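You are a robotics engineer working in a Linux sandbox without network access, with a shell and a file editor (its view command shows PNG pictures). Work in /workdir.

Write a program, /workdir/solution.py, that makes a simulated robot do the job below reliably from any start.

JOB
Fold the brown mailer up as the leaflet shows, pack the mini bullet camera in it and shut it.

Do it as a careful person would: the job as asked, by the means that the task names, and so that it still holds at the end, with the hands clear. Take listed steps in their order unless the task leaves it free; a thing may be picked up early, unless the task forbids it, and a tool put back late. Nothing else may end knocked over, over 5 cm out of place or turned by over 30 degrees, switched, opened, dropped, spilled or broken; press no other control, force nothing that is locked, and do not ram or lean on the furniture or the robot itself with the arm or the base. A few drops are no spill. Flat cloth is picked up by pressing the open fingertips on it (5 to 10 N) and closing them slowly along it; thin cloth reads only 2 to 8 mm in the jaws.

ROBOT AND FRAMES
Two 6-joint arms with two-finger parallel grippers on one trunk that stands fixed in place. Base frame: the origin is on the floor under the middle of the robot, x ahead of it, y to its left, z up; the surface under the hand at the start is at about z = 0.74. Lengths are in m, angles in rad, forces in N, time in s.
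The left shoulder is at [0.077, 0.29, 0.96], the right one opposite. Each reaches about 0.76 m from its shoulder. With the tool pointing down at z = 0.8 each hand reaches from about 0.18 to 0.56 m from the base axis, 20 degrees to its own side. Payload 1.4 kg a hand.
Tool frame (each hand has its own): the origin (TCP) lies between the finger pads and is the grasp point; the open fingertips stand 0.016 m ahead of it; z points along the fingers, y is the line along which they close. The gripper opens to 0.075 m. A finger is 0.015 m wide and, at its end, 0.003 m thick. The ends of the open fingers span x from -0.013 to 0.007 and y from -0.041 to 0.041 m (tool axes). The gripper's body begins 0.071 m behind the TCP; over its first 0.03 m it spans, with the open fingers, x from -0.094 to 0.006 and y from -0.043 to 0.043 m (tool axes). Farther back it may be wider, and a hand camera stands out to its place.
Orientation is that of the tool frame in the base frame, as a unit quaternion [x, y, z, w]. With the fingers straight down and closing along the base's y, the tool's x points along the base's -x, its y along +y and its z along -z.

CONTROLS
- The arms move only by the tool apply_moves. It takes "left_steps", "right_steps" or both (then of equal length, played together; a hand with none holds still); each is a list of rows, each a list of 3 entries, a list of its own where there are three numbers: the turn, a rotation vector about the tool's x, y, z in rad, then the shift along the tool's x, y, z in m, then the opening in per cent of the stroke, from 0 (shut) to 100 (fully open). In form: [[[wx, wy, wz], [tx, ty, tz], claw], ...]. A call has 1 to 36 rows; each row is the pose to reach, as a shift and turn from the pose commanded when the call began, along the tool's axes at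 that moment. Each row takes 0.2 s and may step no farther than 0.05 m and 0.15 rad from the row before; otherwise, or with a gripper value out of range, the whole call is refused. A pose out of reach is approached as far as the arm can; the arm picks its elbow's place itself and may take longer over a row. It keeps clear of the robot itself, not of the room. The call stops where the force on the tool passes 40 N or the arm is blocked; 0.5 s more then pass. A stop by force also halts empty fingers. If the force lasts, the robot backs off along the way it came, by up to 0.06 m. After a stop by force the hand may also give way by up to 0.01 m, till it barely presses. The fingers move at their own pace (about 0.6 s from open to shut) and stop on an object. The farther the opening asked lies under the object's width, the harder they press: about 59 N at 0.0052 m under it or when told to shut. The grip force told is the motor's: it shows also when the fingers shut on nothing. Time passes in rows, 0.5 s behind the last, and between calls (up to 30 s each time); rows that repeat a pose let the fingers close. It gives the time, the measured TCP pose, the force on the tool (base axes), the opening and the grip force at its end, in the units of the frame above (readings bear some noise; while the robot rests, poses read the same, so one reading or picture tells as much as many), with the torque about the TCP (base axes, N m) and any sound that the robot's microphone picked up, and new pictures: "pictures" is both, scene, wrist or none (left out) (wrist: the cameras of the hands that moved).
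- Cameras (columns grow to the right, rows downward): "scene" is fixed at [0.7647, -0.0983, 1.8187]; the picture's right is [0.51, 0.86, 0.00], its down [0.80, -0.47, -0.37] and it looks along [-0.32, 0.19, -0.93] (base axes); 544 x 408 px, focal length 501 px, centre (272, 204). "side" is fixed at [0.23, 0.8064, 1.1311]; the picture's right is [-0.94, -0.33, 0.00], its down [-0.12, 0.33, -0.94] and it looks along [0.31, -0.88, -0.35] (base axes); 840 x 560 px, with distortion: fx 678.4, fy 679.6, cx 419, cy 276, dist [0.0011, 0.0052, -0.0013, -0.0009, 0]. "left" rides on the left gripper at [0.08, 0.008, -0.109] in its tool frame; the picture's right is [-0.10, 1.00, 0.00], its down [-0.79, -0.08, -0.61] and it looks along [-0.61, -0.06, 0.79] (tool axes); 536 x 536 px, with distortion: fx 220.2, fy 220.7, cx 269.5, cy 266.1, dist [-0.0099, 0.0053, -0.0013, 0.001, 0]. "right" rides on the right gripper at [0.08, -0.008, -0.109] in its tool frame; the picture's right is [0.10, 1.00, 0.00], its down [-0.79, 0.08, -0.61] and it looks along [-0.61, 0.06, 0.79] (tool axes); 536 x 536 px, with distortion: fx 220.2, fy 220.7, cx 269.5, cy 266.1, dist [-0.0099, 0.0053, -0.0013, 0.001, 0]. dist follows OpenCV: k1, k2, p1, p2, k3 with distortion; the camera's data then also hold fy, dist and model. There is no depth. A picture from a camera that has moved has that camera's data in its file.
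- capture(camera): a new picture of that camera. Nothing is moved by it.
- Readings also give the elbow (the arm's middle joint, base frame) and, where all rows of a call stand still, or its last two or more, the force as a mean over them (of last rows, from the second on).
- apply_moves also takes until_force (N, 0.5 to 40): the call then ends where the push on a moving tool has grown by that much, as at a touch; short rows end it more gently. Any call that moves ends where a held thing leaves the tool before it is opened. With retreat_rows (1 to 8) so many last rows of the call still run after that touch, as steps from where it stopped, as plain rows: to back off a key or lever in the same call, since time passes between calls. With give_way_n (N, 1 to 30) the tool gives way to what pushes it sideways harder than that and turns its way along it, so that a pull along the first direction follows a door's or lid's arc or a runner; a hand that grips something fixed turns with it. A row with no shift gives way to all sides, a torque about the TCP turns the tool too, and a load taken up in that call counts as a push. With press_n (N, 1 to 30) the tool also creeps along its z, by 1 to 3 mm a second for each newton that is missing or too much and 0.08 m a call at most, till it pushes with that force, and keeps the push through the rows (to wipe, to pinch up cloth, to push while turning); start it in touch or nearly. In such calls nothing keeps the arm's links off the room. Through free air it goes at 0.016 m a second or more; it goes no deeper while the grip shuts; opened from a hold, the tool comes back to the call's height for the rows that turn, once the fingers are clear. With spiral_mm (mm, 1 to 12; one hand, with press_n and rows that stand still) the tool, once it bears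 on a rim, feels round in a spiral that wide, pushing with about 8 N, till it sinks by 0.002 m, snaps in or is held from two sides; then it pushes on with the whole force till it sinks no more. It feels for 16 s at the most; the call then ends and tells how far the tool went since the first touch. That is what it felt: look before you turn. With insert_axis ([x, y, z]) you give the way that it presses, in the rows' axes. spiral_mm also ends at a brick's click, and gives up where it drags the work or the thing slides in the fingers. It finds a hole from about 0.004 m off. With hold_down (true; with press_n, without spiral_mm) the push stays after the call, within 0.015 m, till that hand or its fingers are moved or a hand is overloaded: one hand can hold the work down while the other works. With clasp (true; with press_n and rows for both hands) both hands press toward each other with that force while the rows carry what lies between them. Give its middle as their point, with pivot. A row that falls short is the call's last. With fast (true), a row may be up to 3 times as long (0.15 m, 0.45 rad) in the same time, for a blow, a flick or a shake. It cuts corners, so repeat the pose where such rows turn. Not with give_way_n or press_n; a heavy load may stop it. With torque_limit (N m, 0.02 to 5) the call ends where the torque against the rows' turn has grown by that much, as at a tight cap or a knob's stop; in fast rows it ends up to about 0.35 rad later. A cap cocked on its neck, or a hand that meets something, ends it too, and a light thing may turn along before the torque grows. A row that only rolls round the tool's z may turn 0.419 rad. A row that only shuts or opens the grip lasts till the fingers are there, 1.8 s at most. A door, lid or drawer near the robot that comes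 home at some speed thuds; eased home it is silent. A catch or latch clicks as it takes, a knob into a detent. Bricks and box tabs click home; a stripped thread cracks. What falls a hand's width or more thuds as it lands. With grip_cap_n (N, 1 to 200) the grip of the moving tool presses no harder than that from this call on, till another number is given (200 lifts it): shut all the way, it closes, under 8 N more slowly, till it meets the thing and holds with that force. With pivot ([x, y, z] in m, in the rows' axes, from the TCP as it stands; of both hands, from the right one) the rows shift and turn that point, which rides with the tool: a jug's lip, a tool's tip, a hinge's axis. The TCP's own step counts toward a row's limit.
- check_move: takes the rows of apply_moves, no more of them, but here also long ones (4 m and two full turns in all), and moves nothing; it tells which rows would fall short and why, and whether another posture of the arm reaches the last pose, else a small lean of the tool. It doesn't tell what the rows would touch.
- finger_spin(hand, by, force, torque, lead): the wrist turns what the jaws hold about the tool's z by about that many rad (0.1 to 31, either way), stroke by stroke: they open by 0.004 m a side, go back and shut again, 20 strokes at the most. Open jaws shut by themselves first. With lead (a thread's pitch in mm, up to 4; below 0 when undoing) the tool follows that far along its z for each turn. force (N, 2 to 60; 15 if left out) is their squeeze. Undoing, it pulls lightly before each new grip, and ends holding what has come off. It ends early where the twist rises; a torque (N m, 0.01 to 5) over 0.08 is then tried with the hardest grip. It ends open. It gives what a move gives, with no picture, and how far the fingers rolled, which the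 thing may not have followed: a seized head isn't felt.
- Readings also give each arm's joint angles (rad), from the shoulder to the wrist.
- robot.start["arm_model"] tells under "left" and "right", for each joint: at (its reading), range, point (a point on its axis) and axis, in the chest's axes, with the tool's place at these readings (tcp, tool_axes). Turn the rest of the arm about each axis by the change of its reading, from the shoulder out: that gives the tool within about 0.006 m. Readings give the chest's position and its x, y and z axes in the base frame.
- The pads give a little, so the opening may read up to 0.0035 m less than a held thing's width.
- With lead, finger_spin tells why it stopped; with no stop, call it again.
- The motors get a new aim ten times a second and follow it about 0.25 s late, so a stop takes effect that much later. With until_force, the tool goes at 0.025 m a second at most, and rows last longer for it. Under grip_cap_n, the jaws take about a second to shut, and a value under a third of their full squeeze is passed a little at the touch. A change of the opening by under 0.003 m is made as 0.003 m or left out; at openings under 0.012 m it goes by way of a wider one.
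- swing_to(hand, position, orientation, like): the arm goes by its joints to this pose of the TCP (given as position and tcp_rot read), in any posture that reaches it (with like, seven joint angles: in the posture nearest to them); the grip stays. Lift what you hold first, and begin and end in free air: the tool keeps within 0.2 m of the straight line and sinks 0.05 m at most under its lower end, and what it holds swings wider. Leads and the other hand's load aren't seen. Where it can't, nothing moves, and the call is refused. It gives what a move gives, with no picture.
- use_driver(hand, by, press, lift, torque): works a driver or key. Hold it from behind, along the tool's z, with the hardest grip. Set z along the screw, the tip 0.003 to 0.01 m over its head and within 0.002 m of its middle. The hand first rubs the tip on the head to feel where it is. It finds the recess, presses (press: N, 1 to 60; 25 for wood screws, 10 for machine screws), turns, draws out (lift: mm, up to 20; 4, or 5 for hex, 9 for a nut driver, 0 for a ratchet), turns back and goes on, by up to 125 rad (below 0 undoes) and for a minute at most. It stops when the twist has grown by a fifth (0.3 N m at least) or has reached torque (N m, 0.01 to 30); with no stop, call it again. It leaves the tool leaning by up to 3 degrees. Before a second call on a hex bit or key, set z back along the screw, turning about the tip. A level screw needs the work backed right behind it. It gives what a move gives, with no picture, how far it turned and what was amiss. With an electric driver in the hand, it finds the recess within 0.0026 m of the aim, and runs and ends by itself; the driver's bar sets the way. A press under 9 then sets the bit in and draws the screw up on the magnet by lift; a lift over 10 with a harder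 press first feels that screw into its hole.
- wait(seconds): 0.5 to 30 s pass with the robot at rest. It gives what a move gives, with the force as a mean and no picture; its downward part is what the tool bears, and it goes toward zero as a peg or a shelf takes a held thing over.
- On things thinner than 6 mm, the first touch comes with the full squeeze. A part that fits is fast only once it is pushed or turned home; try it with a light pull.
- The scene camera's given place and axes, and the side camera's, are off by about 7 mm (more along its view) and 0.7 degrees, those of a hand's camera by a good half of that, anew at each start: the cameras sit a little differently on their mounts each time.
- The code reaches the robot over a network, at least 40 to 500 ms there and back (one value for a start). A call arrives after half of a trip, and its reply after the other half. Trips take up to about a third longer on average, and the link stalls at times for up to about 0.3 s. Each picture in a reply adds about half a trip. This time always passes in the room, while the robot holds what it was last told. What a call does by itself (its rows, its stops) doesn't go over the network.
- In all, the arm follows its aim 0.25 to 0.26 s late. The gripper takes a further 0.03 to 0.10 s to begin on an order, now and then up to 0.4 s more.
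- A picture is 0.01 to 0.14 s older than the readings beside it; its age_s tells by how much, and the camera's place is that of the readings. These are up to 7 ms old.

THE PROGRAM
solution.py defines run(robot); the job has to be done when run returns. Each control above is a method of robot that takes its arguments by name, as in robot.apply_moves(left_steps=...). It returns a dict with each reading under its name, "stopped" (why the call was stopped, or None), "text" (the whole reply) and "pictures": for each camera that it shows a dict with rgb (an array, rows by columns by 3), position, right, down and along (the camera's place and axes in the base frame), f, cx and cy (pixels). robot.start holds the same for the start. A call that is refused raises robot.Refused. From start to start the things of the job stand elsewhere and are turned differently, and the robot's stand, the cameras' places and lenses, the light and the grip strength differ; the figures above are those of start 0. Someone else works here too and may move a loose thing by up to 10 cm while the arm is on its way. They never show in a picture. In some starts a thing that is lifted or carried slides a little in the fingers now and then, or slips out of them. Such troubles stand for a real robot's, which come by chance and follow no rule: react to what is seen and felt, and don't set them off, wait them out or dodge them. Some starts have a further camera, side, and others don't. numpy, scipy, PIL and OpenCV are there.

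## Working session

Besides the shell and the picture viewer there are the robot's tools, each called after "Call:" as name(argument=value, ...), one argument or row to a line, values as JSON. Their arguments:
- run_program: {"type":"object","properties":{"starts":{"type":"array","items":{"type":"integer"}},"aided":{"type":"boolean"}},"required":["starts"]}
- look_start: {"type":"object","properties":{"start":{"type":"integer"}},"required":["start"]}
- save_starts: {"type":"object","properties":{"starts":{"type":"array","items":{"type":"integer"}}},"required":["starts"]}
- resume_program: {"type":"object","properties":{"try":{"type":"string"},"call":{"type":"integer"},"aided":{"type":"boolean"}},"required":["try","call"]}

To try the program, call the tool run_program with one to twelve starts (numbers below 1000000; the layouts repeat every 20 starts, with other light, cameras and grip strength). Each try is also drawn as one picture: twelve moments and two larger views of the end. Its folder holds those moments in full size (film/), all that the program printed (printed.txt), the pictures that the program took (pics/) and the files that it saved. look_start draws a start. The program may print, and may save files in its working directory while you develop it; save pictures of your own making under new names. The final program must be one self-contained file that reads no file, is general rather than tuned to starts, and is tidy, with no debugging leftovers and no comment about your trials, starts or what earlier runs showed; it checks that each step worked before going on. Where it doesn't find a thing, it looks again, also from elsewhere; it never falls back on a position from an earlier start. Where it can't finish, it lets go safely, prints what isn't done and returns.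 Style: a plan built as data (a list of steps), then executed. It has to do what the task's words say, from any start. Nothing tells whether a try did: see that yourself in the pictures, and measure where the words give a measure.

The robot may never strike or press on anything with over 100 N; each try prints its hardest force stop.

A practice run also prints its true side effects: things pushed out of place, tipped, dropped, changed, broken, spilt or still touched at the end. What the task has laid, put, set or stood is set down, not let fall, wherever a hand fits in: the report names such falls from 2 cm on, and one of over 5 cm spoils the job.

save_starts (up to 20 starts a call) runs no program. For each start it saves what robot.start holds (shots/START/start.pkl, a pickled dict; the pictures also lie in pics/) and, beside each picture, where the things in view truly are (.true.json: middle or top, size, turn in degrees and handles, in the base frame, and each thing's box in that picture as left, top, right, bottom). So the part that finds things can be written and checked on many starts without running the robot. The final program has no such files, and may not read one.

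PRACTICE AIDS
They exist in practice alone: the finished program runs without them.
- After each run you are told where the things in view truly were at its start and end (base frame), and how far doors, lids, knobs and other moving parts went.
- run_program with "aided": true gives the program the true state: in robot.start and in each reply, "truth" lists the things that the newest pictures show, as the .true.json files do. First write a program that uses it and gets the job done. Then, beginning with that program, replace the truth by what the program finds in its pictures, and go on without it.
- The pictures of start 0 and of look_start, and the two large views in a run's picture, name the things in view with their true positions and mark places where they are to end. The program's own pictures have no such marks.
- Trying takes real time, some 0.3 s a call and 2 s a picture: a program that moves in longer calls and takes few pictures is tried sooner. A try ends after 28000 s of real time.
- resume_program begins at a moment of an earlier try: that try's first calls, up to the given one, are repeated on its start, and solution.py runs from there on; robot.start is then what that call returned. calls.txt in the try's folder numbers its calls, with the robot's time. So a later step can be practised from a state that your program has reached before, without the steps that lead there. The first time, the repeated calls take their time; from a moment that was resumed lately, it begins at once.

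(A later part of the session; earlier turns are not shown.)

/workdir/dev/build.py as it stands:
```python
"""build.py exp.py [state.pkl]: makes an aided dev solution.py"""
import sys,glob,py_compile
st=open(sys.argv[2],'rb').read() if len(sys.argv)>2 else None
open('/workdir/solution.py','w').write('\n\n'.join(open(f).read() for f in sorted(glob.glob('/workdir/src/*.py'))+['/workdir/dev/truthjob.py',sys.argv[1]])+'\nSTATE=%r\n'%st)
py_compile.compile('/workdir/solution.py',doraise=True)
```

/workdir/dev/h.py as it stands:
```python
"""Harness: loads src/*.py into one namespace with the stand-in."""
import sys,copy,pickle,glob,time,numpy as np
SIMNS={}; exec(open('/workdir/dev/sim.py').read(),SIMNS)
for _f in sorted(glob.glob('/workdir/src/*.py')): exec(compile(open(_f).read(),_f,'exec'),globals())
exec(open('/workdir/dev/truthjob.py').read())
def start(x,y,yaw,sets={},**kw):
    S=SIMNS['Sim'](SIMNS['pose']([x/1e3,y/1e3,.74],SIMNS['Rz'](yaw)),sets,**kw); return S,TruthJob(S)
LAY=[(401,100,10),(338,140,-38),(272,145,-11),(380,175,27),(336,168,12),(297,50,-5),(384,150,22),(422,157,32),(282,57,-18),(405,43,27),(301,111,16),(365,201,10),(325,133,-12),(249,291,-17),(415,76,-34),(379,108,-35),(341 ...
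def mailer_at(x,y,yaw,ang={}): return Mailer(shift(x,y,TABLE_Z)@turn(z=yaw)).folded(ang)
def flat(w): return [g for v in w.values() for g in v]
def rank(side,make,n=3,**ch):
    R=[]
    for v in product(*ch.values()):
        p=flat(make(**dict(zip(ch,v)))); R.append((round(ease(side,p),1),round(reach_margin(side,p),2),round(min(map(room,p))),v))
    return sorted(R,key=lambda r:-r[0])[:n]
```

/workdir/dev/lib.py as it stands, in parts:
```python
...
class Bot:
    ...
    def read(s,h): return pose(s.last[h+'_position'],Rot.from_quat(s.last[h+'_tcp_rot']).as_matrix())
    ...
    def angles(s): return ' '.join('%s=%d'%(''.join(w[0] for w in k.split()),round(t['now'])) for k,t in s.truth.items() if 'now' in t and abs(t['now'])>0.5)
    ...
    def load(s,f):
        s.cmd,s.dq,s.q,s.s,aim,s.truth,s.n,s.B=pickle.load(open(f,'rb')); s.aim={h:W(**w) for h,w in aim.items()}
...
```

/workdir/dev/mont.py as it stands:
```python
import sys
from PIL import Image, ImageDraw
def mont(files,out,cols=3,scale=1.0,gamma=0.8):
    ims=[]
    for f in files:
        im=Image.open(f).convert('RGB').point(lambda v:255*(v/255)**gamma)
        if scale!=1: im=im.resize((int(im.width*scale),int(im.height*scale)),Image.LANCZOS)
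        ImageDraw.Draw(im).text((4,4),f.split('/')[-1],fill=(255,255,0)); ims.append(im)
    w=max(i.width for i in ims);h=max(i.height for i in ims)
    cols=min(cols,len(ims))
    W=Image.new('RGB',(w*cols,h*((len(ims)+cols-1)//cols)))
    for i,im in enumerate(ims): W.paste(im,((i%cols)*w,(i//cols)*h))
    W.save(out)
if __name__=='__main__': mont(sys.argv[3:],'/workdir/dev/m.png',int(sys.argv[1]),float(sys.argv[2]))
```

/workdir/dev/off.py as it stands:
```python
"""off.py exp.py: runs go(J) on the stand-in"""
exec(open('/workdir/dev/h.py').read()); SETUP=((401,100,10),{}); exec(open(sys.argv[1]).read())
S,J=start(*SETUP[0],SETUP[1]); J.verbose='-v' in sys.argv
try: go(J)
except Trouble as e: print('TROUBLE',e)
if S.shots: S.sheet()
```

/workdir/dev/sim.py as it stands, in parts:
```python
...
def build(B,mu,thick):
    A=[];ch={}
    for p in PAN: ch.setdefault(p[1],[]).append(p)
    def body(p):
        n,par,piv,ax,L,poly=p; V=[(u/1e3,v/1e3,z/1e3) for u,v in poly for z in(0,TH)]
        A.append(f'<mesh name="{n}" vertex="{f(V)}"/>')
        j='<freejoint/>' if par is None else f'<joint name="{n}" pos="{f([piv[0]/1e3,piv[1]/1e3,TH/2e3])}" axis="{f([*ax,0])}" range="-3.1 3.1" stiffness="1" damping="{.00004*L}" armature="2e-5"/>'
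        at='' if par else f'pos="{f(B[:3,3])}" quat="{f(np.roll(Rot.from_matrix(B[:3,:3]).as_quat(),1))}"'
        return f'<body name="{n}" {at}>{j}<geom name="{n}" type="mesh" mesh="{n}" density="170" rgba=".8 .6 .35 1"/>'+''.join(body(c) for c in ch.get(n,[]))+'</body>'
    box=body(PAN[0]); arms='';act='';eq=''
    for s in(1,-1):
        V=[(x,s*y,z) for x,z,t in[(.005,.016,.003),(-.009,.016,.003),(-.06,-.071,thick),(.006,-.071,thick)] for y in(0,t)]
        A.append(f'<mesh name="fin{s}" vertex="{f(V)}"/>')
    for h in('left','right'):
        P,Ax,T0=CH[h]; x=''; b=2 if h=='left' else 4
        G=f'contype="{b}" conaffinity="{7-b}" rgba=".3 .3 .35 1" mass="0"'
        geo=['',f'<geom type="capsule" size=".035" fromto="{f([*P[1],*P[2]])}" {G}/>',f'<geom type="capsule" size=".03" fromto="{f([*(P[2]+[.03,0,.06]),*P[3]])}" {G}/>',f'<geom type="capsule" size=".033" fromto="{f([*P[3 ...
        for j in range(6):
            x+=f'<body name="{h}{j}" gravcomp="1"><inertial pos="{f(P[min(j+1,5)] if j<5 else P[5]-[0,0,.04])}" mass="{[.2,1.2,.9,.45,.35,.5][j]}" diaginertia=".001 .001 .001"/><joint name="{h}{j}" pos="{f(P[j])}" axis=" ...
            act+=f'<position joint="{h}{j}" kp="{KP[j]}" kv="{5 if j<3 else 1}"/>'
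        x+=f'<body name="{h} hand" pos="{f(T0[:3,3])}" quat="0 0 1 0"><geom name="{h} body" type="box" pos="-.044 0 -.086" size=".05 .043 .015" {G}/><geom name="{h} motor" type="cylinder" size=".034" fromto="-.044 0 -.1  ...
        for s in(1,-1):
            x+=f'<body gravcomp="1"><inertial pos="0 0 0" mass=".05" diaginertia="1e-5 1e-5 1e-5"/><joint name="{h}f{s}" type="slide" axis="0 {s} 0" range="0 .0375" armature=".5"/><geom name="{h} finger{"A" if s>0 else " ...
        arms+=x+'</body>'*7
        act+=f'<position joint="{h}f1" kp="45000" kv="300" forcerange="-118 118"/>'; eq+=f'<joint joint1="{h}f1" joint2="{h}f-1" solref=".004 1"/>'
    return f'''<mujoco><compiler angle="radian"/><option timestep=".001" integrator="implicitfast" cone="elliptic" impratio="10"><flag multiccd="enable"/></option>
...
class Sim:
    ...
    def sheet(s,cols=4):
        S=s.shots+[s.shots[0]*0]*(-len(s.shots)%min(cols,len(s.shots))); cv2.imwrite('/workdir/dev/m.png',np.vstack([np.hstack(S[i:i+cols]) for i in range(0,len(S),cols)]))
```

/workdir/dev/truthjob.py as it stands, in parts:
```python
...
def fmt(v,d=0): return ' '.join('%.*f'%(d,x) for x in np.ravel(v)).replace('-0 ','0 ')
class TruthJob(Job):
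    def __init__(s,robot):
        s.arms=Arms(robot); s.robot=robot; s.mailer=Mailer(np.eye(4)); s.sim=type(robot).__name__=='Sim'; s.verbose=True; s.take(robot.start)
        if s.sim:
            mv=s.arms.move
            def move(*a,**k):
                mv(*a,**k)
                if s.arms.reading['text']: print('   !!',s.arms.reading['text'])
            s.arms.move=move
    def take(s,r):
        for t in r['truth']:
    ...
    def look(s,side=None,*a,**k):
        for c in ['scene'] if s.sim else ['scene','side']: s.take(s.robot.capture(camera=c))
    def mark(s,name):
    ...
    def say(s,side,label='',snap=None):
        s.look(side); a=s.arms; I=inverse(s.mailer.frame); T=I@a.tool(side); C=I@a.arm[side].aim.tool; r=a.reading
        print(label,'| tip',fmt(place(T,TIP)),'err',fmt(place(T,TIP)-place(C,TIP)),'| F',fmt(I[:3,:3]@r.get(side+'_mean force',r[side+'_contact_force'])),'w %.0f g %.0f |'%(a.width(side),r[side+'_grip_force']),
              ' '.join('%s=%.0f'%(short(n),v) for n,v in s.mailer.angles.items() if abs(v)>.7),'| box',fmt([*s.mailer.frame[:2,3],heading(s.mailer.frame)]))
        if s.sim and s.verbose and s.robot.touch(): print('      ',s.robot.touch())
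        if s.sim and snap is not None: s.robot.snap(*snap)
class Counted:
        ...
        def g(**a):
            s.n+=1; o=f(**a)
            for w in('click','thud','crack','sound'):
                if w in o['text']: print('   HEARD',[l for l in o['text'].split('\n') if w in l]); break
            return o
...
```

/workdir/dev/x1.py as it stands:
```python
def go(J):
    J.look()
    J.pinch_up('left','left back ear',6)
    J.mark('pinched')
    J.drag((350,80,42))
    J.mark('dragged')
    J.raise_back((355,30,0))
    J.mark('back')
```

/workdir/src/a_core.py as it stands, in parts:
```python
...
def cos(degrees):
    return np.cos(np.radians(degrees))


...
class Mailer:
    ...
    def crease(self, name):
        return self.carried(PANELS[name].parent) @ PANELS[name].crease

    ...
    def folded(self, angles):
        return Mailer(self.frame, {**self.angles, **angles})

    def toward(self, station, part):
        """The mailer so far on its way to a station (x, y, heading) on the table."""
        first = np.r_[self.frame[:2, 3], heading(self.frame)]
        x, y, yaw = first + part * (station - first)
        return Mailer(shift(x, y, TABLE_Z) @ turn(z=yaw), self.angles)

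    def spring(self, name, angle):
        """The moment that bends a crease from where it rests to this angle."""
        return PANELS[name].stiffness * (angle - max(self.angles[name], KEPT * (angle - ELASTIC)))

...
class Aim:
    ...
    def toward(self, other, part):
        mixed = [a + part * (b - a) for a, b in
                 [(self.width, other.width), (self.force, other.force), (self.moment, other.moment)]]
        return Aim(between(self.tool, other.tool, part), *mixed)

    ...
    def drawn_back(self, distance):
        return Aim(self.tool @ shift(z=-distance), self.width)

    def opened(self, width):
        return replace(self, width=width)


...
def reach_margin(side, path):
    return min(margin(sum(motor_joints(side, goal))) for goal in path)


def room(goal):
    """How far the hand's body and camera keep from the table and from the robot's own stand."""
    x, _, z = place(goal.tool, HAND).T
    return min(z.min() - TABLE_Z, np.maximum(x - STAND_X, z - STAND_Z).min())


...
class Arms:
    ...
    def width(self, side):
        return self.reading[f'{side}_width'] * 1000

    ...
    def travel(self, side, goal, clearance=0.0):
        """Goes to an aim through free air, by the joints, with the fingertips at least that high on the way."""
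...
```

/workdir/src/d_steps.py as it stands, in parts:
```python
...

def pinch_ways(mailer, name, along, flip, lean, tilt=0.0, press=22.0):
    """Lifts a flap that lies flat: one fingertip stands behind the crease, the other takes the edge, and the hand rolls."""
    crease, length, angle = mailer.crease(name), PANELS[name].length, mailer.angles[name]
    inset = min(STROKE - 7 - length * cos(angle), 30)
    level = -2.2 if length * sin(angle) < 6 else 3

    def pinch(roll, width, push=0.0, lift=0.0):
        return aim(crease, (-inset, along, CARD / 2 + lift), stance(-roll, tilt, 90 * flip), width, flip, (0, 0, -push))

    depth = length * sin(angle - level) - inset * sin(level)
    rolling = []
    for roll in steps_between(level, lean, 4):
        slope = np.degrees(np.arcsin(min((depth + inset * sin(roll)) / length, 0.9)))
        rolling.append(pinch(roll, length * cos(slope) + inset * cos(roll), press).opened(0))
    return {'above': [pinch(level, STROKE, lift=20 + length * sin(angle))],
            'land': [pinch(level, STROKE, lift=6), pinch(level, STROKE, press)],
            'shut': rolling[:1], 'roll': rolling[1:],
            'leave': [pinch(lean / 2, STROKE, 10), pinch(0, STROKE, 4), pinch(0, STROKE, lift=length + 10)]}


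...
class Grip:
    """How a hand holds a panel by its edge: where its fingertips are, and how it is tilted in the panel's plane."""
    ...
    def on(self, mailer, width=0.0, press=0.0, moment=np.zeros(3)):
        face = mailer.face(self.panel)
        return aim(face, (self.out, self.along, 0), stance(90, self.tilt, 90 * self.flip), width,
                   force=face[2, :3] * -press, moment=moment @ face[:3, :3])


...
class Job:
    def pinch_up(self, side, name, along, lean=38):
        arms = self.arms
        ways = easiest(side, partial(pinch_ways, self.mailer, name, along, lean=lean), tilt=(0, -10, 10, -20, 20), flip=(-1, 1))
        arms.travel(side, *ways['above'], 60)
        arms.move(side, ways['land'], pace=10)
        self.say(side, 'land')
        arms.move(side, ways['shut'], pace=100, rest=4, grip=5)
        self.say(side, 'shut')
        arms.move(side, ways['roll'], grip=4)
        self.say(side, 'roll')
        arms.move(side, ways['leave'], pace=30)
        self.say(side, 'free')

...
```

Call:
run_program(
  starts=[0],
  aided=true,
)

```text
start 0: the program ran to its end; ended at 28 s after 28 calls; force stops 0; side effects: none; picture: runs/023_start0/film.png
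truly, at the start (base frame, m): brown mailer middle [0.401, 0.1, 0.741], turned -80.0 degrees; mini bullet camera middle [0.537, -0.235, 0.761], turned 145.0 degrees; brown mailer inside top [0.405, 0.101, 0.743], turned -80.0 degrees; brown mailer front wall middle [0.319, 0.086, 0.741], turned to 0.0 degrees (shut 90.0, open 0.0); brown mailer left front ear middle [0.301, 0.199, 0.741], turned to -0.0 degrees (shut 90.0, open 0.0); brown mailer left outer wall middle [0.38, 0.221, 0.741], turned to -0.0 degrees (shut 90.0, open 0.0); brown mailer right front ear middle [0.339, -0.025, 0.741], turned to -0.0 degrees (shut 90.0, open 0.0); brown mailer left wall top middle [0.375, 0.253, 0.741], turned to 0.0 degrees (shut 90.0, open 0.0); brown mailer back wall middle [0.483, 0.114, 0.741], turned to -0.0 degrees (shut 90.0, open 0.0); brown mailer left inner wall middle [0.369, 0.284, 0.741], turned to 0.0 degrees (shut 90.0, open 0.0); brown mailer right outer wall middle [0.421, -0.02, 0.741], turned to -0.0 degrees (shut 90.0, open 0.0); brown mailer left back ear middle [0.462, 0.226, 0.741], turned to 0.0 degrees (shut 90.0, open 0.0); brown mailer right wall top middle [0.427, -0.052, 0.741], turned to 0.0 degrees (shut 90.0, open 0.0); brown mailer right back ear middle [0.5, 0.002, 0.741], turned to 0.0 degrees (shut 90.0, open 0.0); brown mailer right inner wall middle [0.432, -0.084, 0.741], turned to 0.0 degrees (shut 90.0, open 0.0); brown mailer lid middle [0.563, 0.128, 0.741], turned to -0.0 degrees (shut 90.0, open 0.0)
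truly, at the end (base frame, m): brown mailer middle [0.401, 0.105, 0.742], turned -80.0 degrees; mini bullet camera middle [0.537, -0.235, 0.761], turned 145.0 degrees; brown mailer inside top [0.405, 0.106, 0.743], turned -80.0 degrees; brown mailer left front ear middle [0.301, 0.203, 0.742], turned to 0.0 degrees (shut 90.0, open 0.0); brown mailer left wall top middle [0.374, 0.258, 0.742], turned to 0.0 degrees (shut 90.0, open 0.0); brown mailer left outer wall middle [0.38, 0.226, 0.742], turned to 0.0 degrees (shut 90.0, open 0.0); brown mailer left inner wall middle [0.369, 0.289, 0.742], turned to -0.0 degrees (shut 90.0, open 0.0); brown mailer front wall middle [0.32, 0.091, 0.742], turned to 0.0 degrees (shut 90.0, open 0.0); brown mailer left back ear middle [0.462, 0.231, 0.742], turned to 0.0 degrees (shut 90.0, open 0.0); brown mailer back wall middle [0.483, 0.12, 0.741], turned to 0.0 degrees (shut 90.0, open 0.0); brown mailer left lid wing middle [0.546, 0.235, 0.742], turned to 0.0 degrees (shut 90.0, open 0.0); brown mailer right front ear middle [0.34, -0.021, 0.742], turned to 0.0 degrees (shut 90.0, open 0.0); brown mailer lid middle [0.563, 0.134, 0.742], turned to 0.0 degrees (shut 90.0, open 0.0); brown mailer right outer wall middle [0.422, -0.015, 0.742], turned to 0.0 degrees (shut 90.0, open 0.0); brown mailer right back ear middle [0.501, 0.008, 0.742], turned to 0.0 degrees (shut 90.0, open 0.0); brown mailer right wall top middle [0.428, -0.047, 0.742], turned to 0.0 degrees (shut 90.0, open 0.0)
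truly, parts that move: brown mailer front wall turns from 90 (shut) to 0 (open) degrees: 0 at the start, 0 to 0 on the way, 0 at the end; brown mailer left front ear turns from 90 (shut) to 0 (open) degrees: -0 at the start, -0 to -0 on the way, 0 at the end; brown mailer left outer wall turns from 90 (shut) to 0 (open) degrees: -0 at the start, -0 to -0 on the way, 0 at the end; brown mailer right front ear turns from 90 (shut) to 0 (open) degrees: -0 at the start, -0 to -0 on the way, 0 at the end; brown mailer left wall top turns from 90 (shut) to 0 (open) degrees: 0 at the start, 0 to 0 on the way, 0 at the end; brown mailer back wall turns from 90 (shut) to 0 (open) degrees: -0 at the start, -0 to -0 on the way, 0 at the end; brown mailer left inner wall turns from 90 (shut) to 0 (open) degrees: 0 at the start, 0 to 0 on the way, -0 at the end; brown mailer right outer wall turns from 90 (shut) to 0 (open) degrees: -0 at the start, -0 to -0 on the way, 0 at the end
land | tip 71 112 -4 err -6 5 -6 | F 1 0 22 w 75 g 0 |  | box 401 100 10
shut | tip 70 106 -4 err -7 3 -6 | F 0 0 21 w 66 g 4 |  | box 401 101 10
roll | tip 76 72 1 err -1 -17 -21 | F 2 -5 16 w 6 g 0 |  | box 401 106 10
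free | tip 78 105 61 err 1 2 0 | F 0 0 -1 w 75 g 0 |  | box 401 105 10
MARK pinched call 15
reach | tip 75 108 16 err -3 0 -3 | F 2 0 -1 w 39 g 0 |  | box 401 105 10
shut | tip 75 107 16 err -2 -1 -4 | F 2 1 -1 w 0 g 42 |  | box 401 105 10
carried | tip -35 99 21 err 0 0 -6 | F -2 3 2 w 0 g 42 |  | box 401 105 10
free | tip -60 136 86 err -2 0 -2 | F 0 -1 -2 w 50 g 0 |  | box 401 105 10
MARK dragged call 28
TROUBLE the left arm cannot get there
```

```bash
cd /workdir; ls runs/023_start0/pics | head -20 | tr '\n' ' '; cat runs/023_start0/calls.txt | head -16 | cut -c1-200; cat dev/e10.py; cat runs/016_start0/printed.txt | cut -c1-250
```

```text
000_left.json 000_left.png 000_right.json 000_right.png 000_scene.json 000_scene.png 000_side.json 000_side.png 001_scene.json 001_scene.png 002_side.json 002_side.png 006_scene.json 006_scene.png 007_side.json 007_side.png 009_scene.json 009_scene.png 010_side.json 010_side.png 1 0.1 s capture
2 0.3 s capture
3 2.8 s apply_moves
4 5.3 s apply_moves
5 5.4 s capture
6 5.6 s capture
7 7.3 s apply_moves
8 7.4 s capture
9 7.6 s capture
10 11.4 s apply_moves
11 11.5 s capture
12 11.7 s capture
13 14.2 s apply_moves
14 14.4 s capture
15 14.5 s capture
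16 16.9 s apply_moves
def run(robot):
    b=Bot(robot,DQ0)
    P=lambda *a,**k:PB(b.B,*a,**k)
    A=lambda w:np.array([-.003,w/2000,.016])
    Q=lambda u,z,l,w:P(u,45,z,-90,Ry(l),A(w))
    try:
        b.go(left=[Q(-46,60,-2.2,75),Q(-46,12,-2.2,75)],pictures='wrist')
        b.go(left=W(Q(-46,3,-2.2,75),None,[0,0,-14],[-.003,.01,.016]),step=.005,hold=3,pictures='wrist'); b.cap('side'); b.save()
        b.go(left=W(None,0,[0,0,-14],[-.003,.01,.016]),hold=7,grip_cap_n=10,pictures='wrist'); b.cap('side')
        w=b.last['left_width']*1000; u=-46-(75-w)/2
        for l in (4,10,18,26,34):
            b.go(left=W(Q(u,3,l,w),0,[0,0,-18],A(w)),turn=.05,hold=2,pictures='wrist')
        b.cap('side'); b.save()
        b.go(left=W(None,100,[0,0,-18],A(w)),hold=4,pictures='wrist')
        b.go(left=W(Q(u,50,26,w),100),hold=2,pictures='wrist')
    finally: b.dump()
1 l tip -84 45 10 | err -0 0 -0 r 0 0 0 | F -1 -0 2 | w 75.1 g 0  box 0 0 0
2 l tip -80 50 -2 | err -7 5 -4 r 1 1 -0 | F -1 1 13 | w 74.9 g 0  box 0 0 0
saved 3
4 l tip -77 51 -2 | err -4 6 -4 r 1 0 -0 | F -1 1 14 | w 54.4 g 14  box -6 0 0
6 l tip -60 50 -1 | err -4 5 -4 r 2 1 -0 | F -2 2 16 | w 54.4 g 14 fw=6 box -6 0 0
7 l tip -60 50 -1 | err -4 5 -4 r 2 0 -1 | F -3 2 16 | w 54.2 g 13 fw=12 box -6 0 0
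8 l tip -59 49 -1 | err -3 4 -4 r 1 0 -1 | F -3 1 17 | w 54.2 g 13 fw=20 box -6 0 0
9 l tip -58 49 -0 | err -2 4 -3 r 1 0 -1 | F -4 2 17 | w 54.2 g 13 fw=28 box -6 0 0
10 l tip -57 48 0 | err -1 3 -3 r 1 -0 -1 | F -5 2 18 | w 54.2 g 13 fw=35 box -6 0 0
saved 11
12 l tip -65 48 5 | err -9 3 2 r 1 2 -0 | F -4 1 18 | w 74.0 g 0 fw=11 box -6 0 0
13 l tip -79 44 59 | err 2 -1 -3 r -1 -0 -0 | F 3 -2 -1 | w 75.1 g 0 fw=11 box -3 1 0
```

```bash
cd /workdir; cat > dev/crop.py <<'E'
"""crop.py run cam x y z half zoom idx... : crops pictures round a base point (mm)"""
import sys,json,glob,numpy as np,cv2
run,cam=sys.argv[1:3]; P=np.array(sys.argv[3:6],float)/1e3; half=int(sys.argv[6]); zoom=float(sys.argv[7]); cols=int(sys.argv[8])
F=sorted(glob.glob(f'/workdir/runs/{run}_*/pics/*_{cam}.png')); idx=[int(i) for i in sys.argv[9:]] or range(len(F)); O=[]
for i in idx:
    j=json.load(open(F[i][:-4]+'.json')); d=P-j['position']; z=d@j['along']; u=j['cx']+j['f']*(d@j['right'])/z; v=j['cy']+j['f']*(d@j['down'])/z
    im=cv2.warpAffine(cv2.imread(F[i]),np.array([[zoom,0,(half-u)*zoom],[0,zoom,(half*.8-v)*zoom]]),(int(2*half*zoom),int(1.6*half*zoom)),flags=cv2.INTER_CUBIC)
    im=(255*(im/255.)**.75).astype('u1'); cv2.putText(im,F[i][-12:-4],(3,12),0,.4,(0,255,255)); O.append(im)
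O+=[O[0]*0]*(-len(O)%min(cols,len(O))); cv2.imwrite('/workdir/dev/m.png',np.vstack([np.hstack(O[i:i+cols]) for i in range(0,len(O),cols)]))
E
python3 dev/crop.py 023 side 455 222 770 70 3 3 2 3 4
```

```text
(no output)
```

View /workdir/dev/m.png

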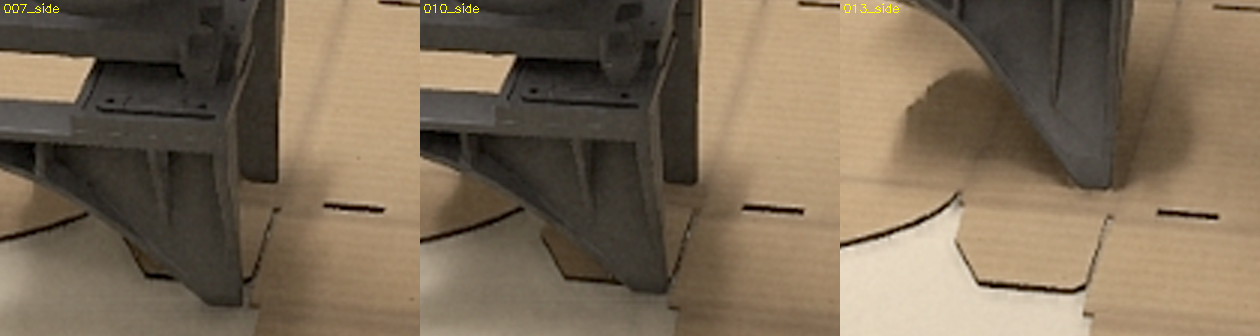

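```bash
cd /workdir; python3 - <<'E'
s=open('src/d_steps.py').read()
s=s.replace("lean, tilt=0.0, press=22.0):","lean, tilt=0.0, press=22.0, most=30, low=-2.2):").replace("cos(angle), 30)","cos(angle), most)").replace("level = -2.2 if","level = low if")
open('src/d_steps.py','w').write(s)
t=open('dev/truthjob.py').read()
t=t.replace("for c in ['scene'] if s.sim else ['scene','side']:","for c in s.cams:").replace("class TruthJob(Job):\n","class TruthJob(Job):\n    cams=['side']\n")
open('dev/truthjob.py','w').write(t)
E
cat > dev/x2.py <<'E'
def go(J):
    a=J.arms; J.cams=['scene']
    for most,low,cap in[(20,-2.2,7),(20,-2.2,10),(20,-2.2,15),(20,-6,10),(8,-2.2,10),(8,-2.2,5),(20,2,10)]:
        J.look(); J.mailer.angles['left back ear']=0
        w=pinch_ways(J.mailer,'left back ear',-1,-1,10,-5,22,most,low)
        a.travel('left',*w['above'],20); a.move('left',w['land'],pace=10); a.move('left',w['shut'],pace=100,rest=4,grip=cap); w0=a.width('left'); g=a.reading['left_grip_force']
        a.move('left',w['roll']); J.say('left','%s %s %s shut w %.1f g %.0f'%(most,low,cap,w0,g)); a.move('left',w['leave'],pace=30)
E
python3 dev/off.py dev/x2.py | tail -n 9; python3 dev/build.py dev/x2.py
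```

```text
20 -2.2 7 shut w 64.6 g 7 | tip 81 105 9 err -3 2 1 | F -8 5 24 w 64 g 7 | lbe=17 | box 401 100 10
20 -2.2 10 shut w 66.3 g 10 | tip 80 104 9 err -4 1 1 | F -8 5 24 w 65 g 10 | lbe=18 | box 401 100 10
20 -2.2 15 shut w 65.5 g 15 | tip 80 104 10 err -4 3 1 | F -8 5 24 w 65 g 15 | lbe=18 | box 401 102 10
20 -6 10 shut w 60.2 g 10 | tip 83 107 10 err -2 9 2 | F -7 6 24 w 59 g 10 | lbe=19 | box 401 106 10
8 -2.2 10 shut w 53.8 g 10 | tip 81 110 8 err -4 1 1 | F -7 5 24 w 53 g 10 | lbe=15 | box 401 106 10
8 -2.2 5 shut w 54.5 g 5 | tip 80 110 8 err -4 1 1 | F -8 5 24 w 54 g 5 | lbe=15 | box 401 106 10
20 2 10 shut w 33.0 g 10 | tip 81 71 4 err -4 -32 -5 | F -8 -1 21 w -1 g 10 |  | box 401 107 10
```

Call:
run_program(
  starts=[0],
  aided=true,
)

```text
start 0: the program ran to its end; ended at 68 s after 49 calls; force stops 0; side effects: none; picture: runs/024_start0/film.png
truly, at the start (base frame, m): brown mailer middle [0.401, 0.1, 0.741], turned -80.0 degrees; mini bullet camera middle [0.537, -0.235, 0.761], turned 145.0 degrees; brown mailer inside top [0.405, 0.101, 0.743], turned -80.0 degrees; brown mailer front wall middle [0.319, 0.086, 0.741], turned to 0.0 degrees (shut 90.0, open 0.0); brown mailer left front ear middle [0.301, 0.199, 0.741], turned to -0.0 degrees (shut 90.0, open 0.0); brown mailer left outer wall middle [0.38, 0.221, 0.741], turned to -0.0 degrees (shut 90.0, open 0.0); brown mailer right front ear middle [0.339, -0.025, 0.741], turned to -0.0 degrees (shut 90.0, open 0.0); brown mailer left wall top middle [0.375, 0.253, 0.741], turned to 0.0 degrees (shut 90.0, open 0.0); brown mailer back wall middle [0.483, 0.114, 0.741], turned to -0.0 degrees (shut 90.0, open 0.0); brown mailer left inner wall middle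 [0.369, 0.284, 0.741], turned to 0.0 degrees (shut 90.0, open 0.0); brown mailer right outer wall middle [0.421, -0.02, 0.741], turned to -0.0 degrees (shut 90.0, open 0.0); brown mailer left back ear middle [0.462, 0.226, 0.741], turned to 0.0 degrees (shut 90.0, open 0.0); brown mailer right wall top middle [0.427, -0.052, 0.741], turned to 0.0 degrees (shut 90.0, open 0.0); brown mailer right back ear middle [0.5, 0.002, 0.741], turned to 0.0 degrees (shut 90.0, open 0.0); brown mailer right inner wall middle [0.432, -0.084, 0.741], turned to 0.0 degrees (shut 90.0, open 0.0); brown mailer lid middle [0.563, 0.128, 0.741], turned to -0.0 degrees (shut 90.0, open 0.0)
truly, at the end (base frame, m): brown mailer middle [0.399, 0.112, 0.742], turned -80.0 degrees; mini bullet camera middle [0.537, -0.235, 0.761], turned 145.0 degrees; brown mailer inside top [0.403, 0.112, 0.743], turned -80.0 degrees; brown mailer left back ear middle [0.46, 0.237, 0.743], turned to 4.7 degrees (shut 90.0, open 0.0); brown mailer left outer wall middle [0.378, 0.232, 0.742], turned to 0.0 degrees (shut 90.0, open 0.0); brown mailer left wall top middle [0.373, 0.264, 0.742], turned to -0.0 degrees (shut 90.0, open 0.0); brown mailer left lid wing middle [0.544, 0.241, 0.742], turned to 0.1 degrees (shut 90.0, open 0.0); brown mailer left inner wall middle [0.367, 0.295, 0.742], turned to -0.0 degrees (shut 90.0, open 0.0); brown mailer back wall middle [0.481, 0.126, 0.741], turned to -0.0 degrees (shut 90.0, open 0.0); brown mailer lid middle [0.561, 0.139, 0.742], turned to 0.0 degrees (shut 90.0, open 0.0); brown mailer left front ear middle [0.299, 0.21, 0.742], turned to 0.0 degrees (shut 90.0, open 0.0); brown mailer front wall middle [0.317, 0.098, 0.742], turned to 0.0 degrees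 (shut 90.0, open 0.0); brown mailer tuck flap middle [0.638, 0.152, 0.742], turned to -0.0 degrees (shut 90.0, open 0.0); brown mailer right back ear middle [0.499, 0.013, 0.742], turned to 0.0 degrees (shut 90.0, open 0.0); brown mailer right lid wing middle [0.579, 0.038, 0.742], turned to 0.0 degrees (shut 90.0, open 0.0); brown mailer right outer wall middle [0.42, -0.009, 0.742], turned to 0.0 degrees (shut 90.0, open 0.0)
truly, parts that move: brown mailer front wall turns from 90 (shut) to 0 (open) degrees: 0 at the start, 0 to 0 on the way, 0 at the end; brown mailer left front ear turns from 90 (shut) to 0 (open) degrees: -0 at the start, -0 to -0 on the way, 0 at the end; brown mailer left outer wall turns from 90 (shut) to 0 (open) degrees: -0 at the start, -0 to -0 on the way, 0 at the end; brown mailer right front ear turns from 90 (shut) to 0 (open) degrees: -0 at the start, -0 to -0 on the way, -0 at the end; brown mailer left wall top turns from 90 (shut) to 0 (open) degrees: 0 at the start, 0 to 0 on the way, -0 at the end; brown mailer back wall turns from 90 (shut) to 0 (open) degrees: -0 at the start, -0 to -0 on the way, -0 at the end; brown mailer left inner wall turns from 90 (shut) to 0 (open) degrees: 0 at the start, 0 to 0 on the way, -0 at the end; brown mailer right outer wall turns from 90 (shut) to 0 (open) degrees: -0 at the start, -0 to -0 on the way, 0 at the end
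20 -2.2 7 shut w 61.9 g 16 | tip 75 104 3 err -10 3 -6 | F -1 1 21 w 59 g 9 | lbe=15 | box 401 102 10
20 -2.2 10 shut w 63.9 g 13 | tip 76 103 3 err -9 2 -5 | F -1 2 21 w 63 g 9 | lbe=16 | box 400 103 10
20 -2.2 15 shut w 62.8 g 10 | tip 75 103 3 err -9 3 -5 | F -2 1 23 w 62 g 14 | lbe=16 | box 400 106 10
20 -6 10 shut w 59.0 g 9 | tip 77 106 3 err -7 8 -5 | F 0 2 22 w 56 g 7 | lbe=17 | box 399 110 10
8 -2.2 10 shut w 51.7 g 1 | tip 76 109 2 err -8 1 -6 | F -1 2 20 w 51 g 11 | lbe=18 | box 399 111 10
8 -2.2 5 shut w 60.7 g 4 | tip 75 104 1 err -9 -3 -7 | F 1 -1 20 w 41 g 0 | lbe=4 | box 399 112 10
20 2 10 shut w 57.8 g 10 | tip 78 106 3 err -7 3 -6 | F -1 2 21 w 57 g 7 | lbe=13 | box 399 112 10
```

```bash
cd /workdir; sed -i 's/rest=4, grip=5)/rest=4, grip=10)/;s/ways\[.roll.\], grip=4)/ways["roll"])/' src/d_steps.py; python3 dev/off.py dev/x1.py | head -n 5; python3 dev/build.py dev/x1.py
```

```text
land | tip 74 109 2 err -3 2 0 | F 1 0 25 w 75 g 0 |  | box 401 100 10
shut | tip 74 105 2 err -3 1 0 | F -9 4 24 w 66 g 10 |  | box 401 100 10
roll | tip 74 81 6 err -2 -18 -15 | F -25 17 20 w 7 g 0 | lbe=24 | box 402 97 10
free | tip 80 111 66 err 3 0 5 | F -2 0 -1 w 75 g 0 | lbe=24 | box 402 97 10
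reach | tip 77 107 20 err 0 -1 0 | F 8 2 -2 w 40 g 0 | lbe=24 | box 402 97 10
```

Call:
run_program(
  starts=[0],
  aided=true,
)

```text
start 0: the program ran to its end; ended at 71 s after 43 calls; force stops 0; side effects: mailer on the floor; picture: runs/025_start0/film.png
truly, at the start (base frame, m): brown mailer middle [0.401, 0.1, 0.741], turned -80.0 degrees; mini bullet camera middle [0.537, -0.235, 0.761], turned 145.0 degrees; brown mailer inside top [0.405, 0.101, 0.743], turned -80.0 degrees; brown mailer front wall middle [0.319, 0.086, 0.741], turned to 0.0 degrees (shut 90.0, open 0.0); brown mailer left front ear middle [0.301, 0.199, 0.741], turned to -0.0 degrees (shut 90.0, open 0.0); brown mailer left outer wall middle [0.38, 0.221, 0.741], turned to -0.0 degrees (shut 90.0, open 0.0); brown mailer right front ear middle [0.339, -0.025, 0.741], turned to -0.0 degrees (shut 90.0, open 0.0); brown mailer left wall top middle [0.375, 0.253, 0.741], turned to 0.0 degrees (shut 90.0, open 0.0); brown mailer back wall middle [0.483, 0.114, 0.741], turned to -0.0 degrees (shut 90.0, open 0.0); brown mailer left inner wall middle [0.369, 0.284, 0.741], turned to 0.0 degrees (shut 90.0, open 0.0); brown mailer right outer wall middle [0.421, -0.02, 0.741], turned to -0.0 degrees (shut 90.0, open 0.0); brown mailer left back ear middle [0.462, 0.226, 0.741], turned to 0.0 degrees (shut 90.0, open 0.0); brown mailer right wall top middle [0.427, -0.052, 0.741], turned to 0.0 degrees (shut 90.0, open 0.0); brown mailer right back ear middle [0.5, 0.002, 0.741], turned to 0.0 degrees (shut 90.0, open 0.0); brown mailer right inner wall middle [0.432, -0.084, 0.741], turned to 0.0 degrees (shut 90.0, open 0.0); brown mailer lid middle [0.563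, 0.128, 0.741], turned to -0.0 degrees (shut 90.0, open 0.0)
truly, at the end (base frame, m): brown mailer middle [0.381, 0.515, 0.053], turned -84.0 degrees; mini bullet camera middle [0.537, -0.235, 0.761], turned 145.0 degrees; mailer leaflet middle [0.827, 0.138, 0.873], turned -98.0 degrees
truly, parts that move: brown mailer front wall turns from 90 (shut) to 0 (open) degrees: 0 at the start, 0 to 0 on the way, 0 at the end; brown mailer left front ear turns from 90 (shut) to 0 (open) degrees: -0 at the start, -0 to 0.6 on the way, 0.6 at the end; brown mailer left outer wall turns from 90 (shut) to 0 (open) degrees: -0 at the start, -0.4 to 0.2 on the way, -0.4 at the end; brown mailer right front ear turns from 90 (shut) to 0 (open) degrees: -0 at the start, -0 to 0.2 on the way, 0.2 at the end; brown mailer left wall top turns from 90 (shut) to 0 (open) degrees: 0 at the start, -0.1 to 0.4 on the way, 0.4 at the end; brown mailer back wall turns from 90 (shut) to 0 (open) degrees: -0 at the start, -0 to 130.5 on the way, 77.6 at the end; brown mailer left inner wall turns from 90 (shut) to 0 (open) degrees: 0 at the start, -0.1 to 0 on the way, -0 at the end; brown mailer right outer wall turns from 90 (shut) to 0 (open) degrees: -0 at the start, -0 to 0.3 on the way, 0 at the end
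land | tip 71 112 -4 err -6 5 -6 | F 1 0 22 w 75 g 0 |  | box 401 100 10
shut | tip 70 105 -4 err -7 3 -6 | F -2 1 21 w 62 g 12 |  | box 401 102 10
roll | tip 64 107 9 err -10 10 -13 | F 5 -1 18 w 46 g 13 | lbe=41 | box 403 99 9
free | tip 76 112 61 err 1 2 -0 | F 1 0 -1 w 75 g 0 | lbe=14 | box 402 99 9
MARK pinched call 10
reach | tip 75 113 17 err -2 0 -2 | F 2 0 -1 w 39 g 0 | lbe=16 | box 403 94 9
shut | tip 73 119 25 err -1 -5 5 | F 2 1 2 w 2 g 59 | lbe=40 | box 405 85 8
carried | tip 68 90 40 err 23 -34 13 | F 2 1 10 w 2 g 59 | bw=2 lbe=88 | box 401 74 43
free | tip 60 167 86 err -1 1 -2 | F -1 0 -2 w 50 g 0 | lbe=33 | box 389 66 43
MARK dragged call 19
above[0] j4+ 0.29 r66 | reach[0] j4+ 0.40 r16 | shut[0] j4+ 0.40 r16 | slide[0] j4+ 0.39 r32 | rise[9] j6- 0.66 r25 | over[3] j3+ 0.29 r10 | open[0] j3+ 0.30 r10 | leave[0] j3+ 0.21 r36
shut | tip 86 102 34 err 0 -8 7 | F -2 0 3 w 2 g 59 | lbe=66 | box 402 60 45
slid | tip 65 101 45 err -8 -1 3 | F 3 -1 4 w 2 g 59 | bw=34 lbe=68 | box 354 23 3
half | tip 51 126 28 err -2 5 -5 | F 1 0 8 w 2 g 59 | bw=103 l=-9 lbe=-2 llw=-20 | box 354 23 3
alone | tip 52 126 28 err -3 4 -5 | F 2 -1 4 w 2 g 59 | bw=103 l=-9 lbe=-2 llw=-20 | box 353 23 3
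raised | tip 35 127 22 err -4 3 -5 | F 0 3 10 w 2 g 59 | bw=130 l=-8 lbe=1 llw=-18 | box 346 24 -1
MARK raised call 33
above[0] j4+ 0.32 r171 | land[0] j4+ 0.56 r113 | flatten[0] j4+ 0.59 r81 | leave[3] j4+ 0.37 r102
land | tip 28 -36 31 err -2 -6 -5 | F 6 1 9 w 0 g 43 | bw=130 l=-8 llw=-20 | box 346 24 -1
   HEARD ['heard: thud, thud']
alone | tip -79 -524 21 err -19 -6 -15 | F -1 -1 1 w 0 g 43 | bw=130 l=-8 llw=-20 | box 381 515 6
flat | tip -103 -532 -2 err -26 -16 -6 | F 0 0 15 w 0 g 43 | bw=130 l=-8 llw=-20 | box 381 515 6
free | tip 0 -524 43 err 1 2 1 | F -4 -2 -1 w 0 g 43 | bw=130 l=-8 llw=-20 | box 381 515 6
MARK back call 43
```

```bash
cd /workdir; ls runs/025_start0/film runs/025_start0/pics | tr '\n' ' '; tail -12 runs/025_start0/calls.txt | tr '\n' ';'; python3 dev/crop.py 025 side 400 110 810 130 1.7 4 4 6 7 8 9 10 11 13
```

```text
runs/025_start0/film: 00_0s.png 01_5s.png 02_10s.png 03_15s.png 04_24s.png 05_29s.png 06_43s.png 07_48s.png 08_55s.png 09_61s.png 10_68s.png 11_71s.png  runs/025_start0/pics: 000_left.json 000_left.png 000_right.json 000_right.png 000_scene.json 000_scene.png 000_side.json 000_side.png 001_side.json 001_side.png 005_side.json 005_side.png 007_side.json 007_side.png 010_side.json 010_side.png 012_side.json 012_side.png 016_side.json 016_side.png 018_side.json 018_side.png 021_side.json 021_side.png 023_side.json 023_side.png 028_side.json 028_side.png 031_side.json 031_side.png 037_side.json 037_side.png 039_side.json 039_side.png 042_side.json 042_side.png 046_side.json 046_side.png 049_side.json 049_side.png 052_side.json 052_side.png 054_side.json 054_side.png 32 55.2 s apply_moves;33 55.3 s capture;34 58.6 s apply_moves;35 61.3 s apply_moves;36 61.4 s capture;37 63.3 s apply_moves;38 65.6 s apply_moves;39 65.7 s capture;40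 68.0 s apply_moves;41 68.1 s capture;42 70.7 s apply_moves;43 70.8 s capture;
```

View /workdir/dev/m.png

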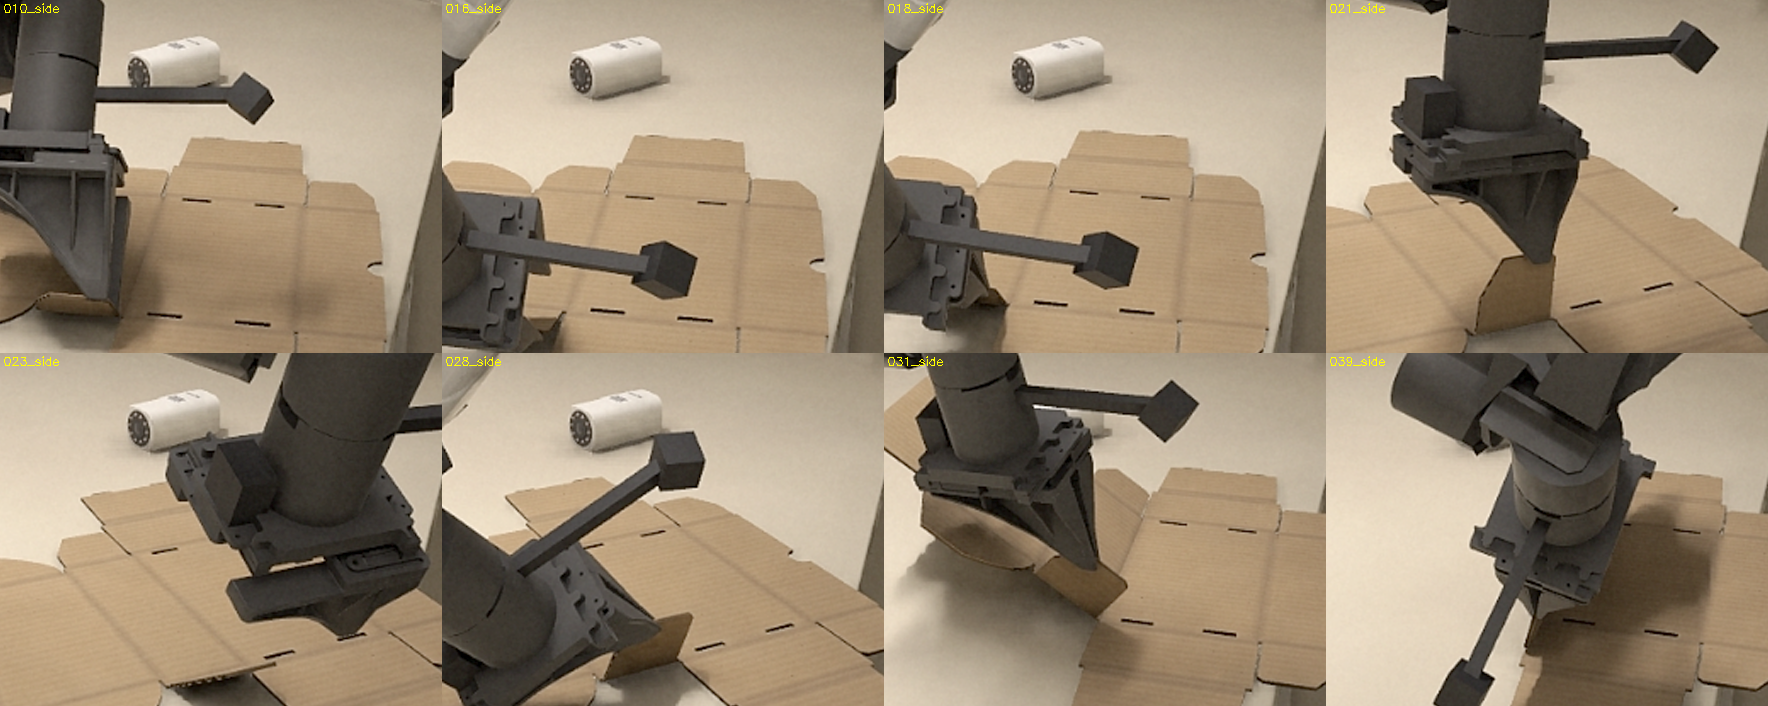

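```bash
cd /workdir; python3 dev/mont.py 3 0.7 runs/025_start0/pics/046_side.png runs/025_start0/pics/049_side.png runs/025_start0/film/09_61s.png
```

```text
(no output)
```

View /workdir/dev/m.png

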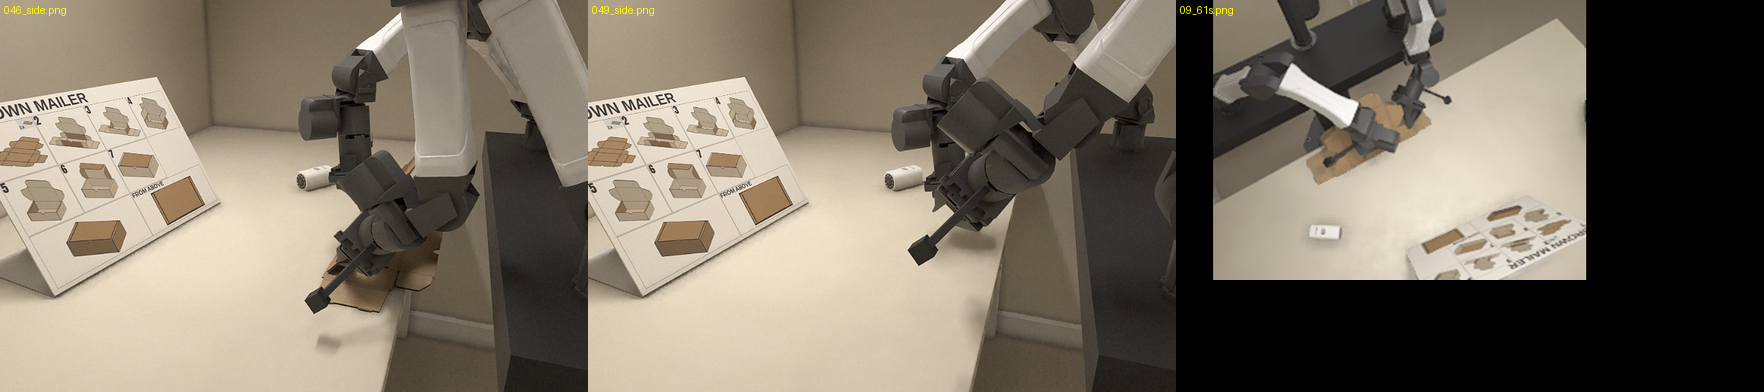

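```bash
cd /workdir
cat > dev/x3.py <<'E'
def go(J):
    a=J.arms; J.look(); J.mailer.angles['left back ear']=33
    n='left back ear'; g=Grip('left',n,22,0,0,-1); m=J.mailer.folded({n:60})
    o=g.on(m,56); a.travel('left',o.drawn_back(50),50); a.move('left',[o]); a.move('left',[g.on(m,0,1)],pace=100,rest=3,grip=200); J.say('left','shut')
    st=(370,150,-25)
    a.move('left',[g.on(m.toward(st,p).folded({n:60+30*p}),0,3) for p in np.linspace(0,1,10)]); J.say('left','moved')
    for ang in(110,125,135,145,155):
        s=m.toward(st,1).folded({n:ang}); G=g.on(s,0,8,-s.crease(n)[:3,1]*J.mailer.folded({n:0}).spring(n,ang))
        a.move('left',[G]); J.say('left','%d %.2f %d'%(ang,reach_margin('left',[G]),room(G)))
    for ang in(130,105,85): G=g.on(m.toward(st,1).folded({n:ang}),0,3); a.move('left',[G])
    a.move('left',[G.opened(60),G.opened(60).drawn_back(50)]); J.say('left','free')
SETUP=((389,66,43),{'left back ear':33})
E
python3 dev/off.py dev/x3.py; python3 dev/build.py dev/x3.py runs/025_start0/state_dragged.pkl
```

```text
shut | tip 84 103 23 err 5 -7 3 | F -1 1 4 w 2 g 59 | lbe=59 | box 398 62 43
moved | tip 84 90 17 err -3 -3 -7 | F -9 -2 2 w -2 g 43 | bw=-1 l=1 lbe=89 | box 366 150 -26
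110 0.66 89 | tip 83 87 12 err 0 -12 -10 | F 1 -1 8 w 2 g 59 | lbe=108 | box 363 135 -25
125 0.65 66 | tip 83 85 8 err -3 -2 -11 | F -5 2 6 w -0 g 46 | lbe=124 | box 364 142 -25
135 0.60 48 | tip 83 86 6 err -3 -2 -11 | F -5 4 8 w 3 g 59 | lbe=132 | box 363 136 -24
145 0.50 28 | tip 83 85 21 err -2 -2 7 | F -12 9 17 w 3 g 59 | l=1 lbe=135 low=-1 rfe=4 rbe=5 row=5 rlw=4 | box 364 133 -23
155 0.29 8 | tip 83 83 38 err -1 -4 27 | F -17 11 24 w 4 g 59 | l=3 lbe=137 low=-1 rfe=4 rbe=10 row=9 rlw=8 | box 363 131 -23
free | tip 86 96 75 err 1 -1 2 | F -3 -2 -2 w 60 g 0 | lbe=76 | box 368 151 -26
```

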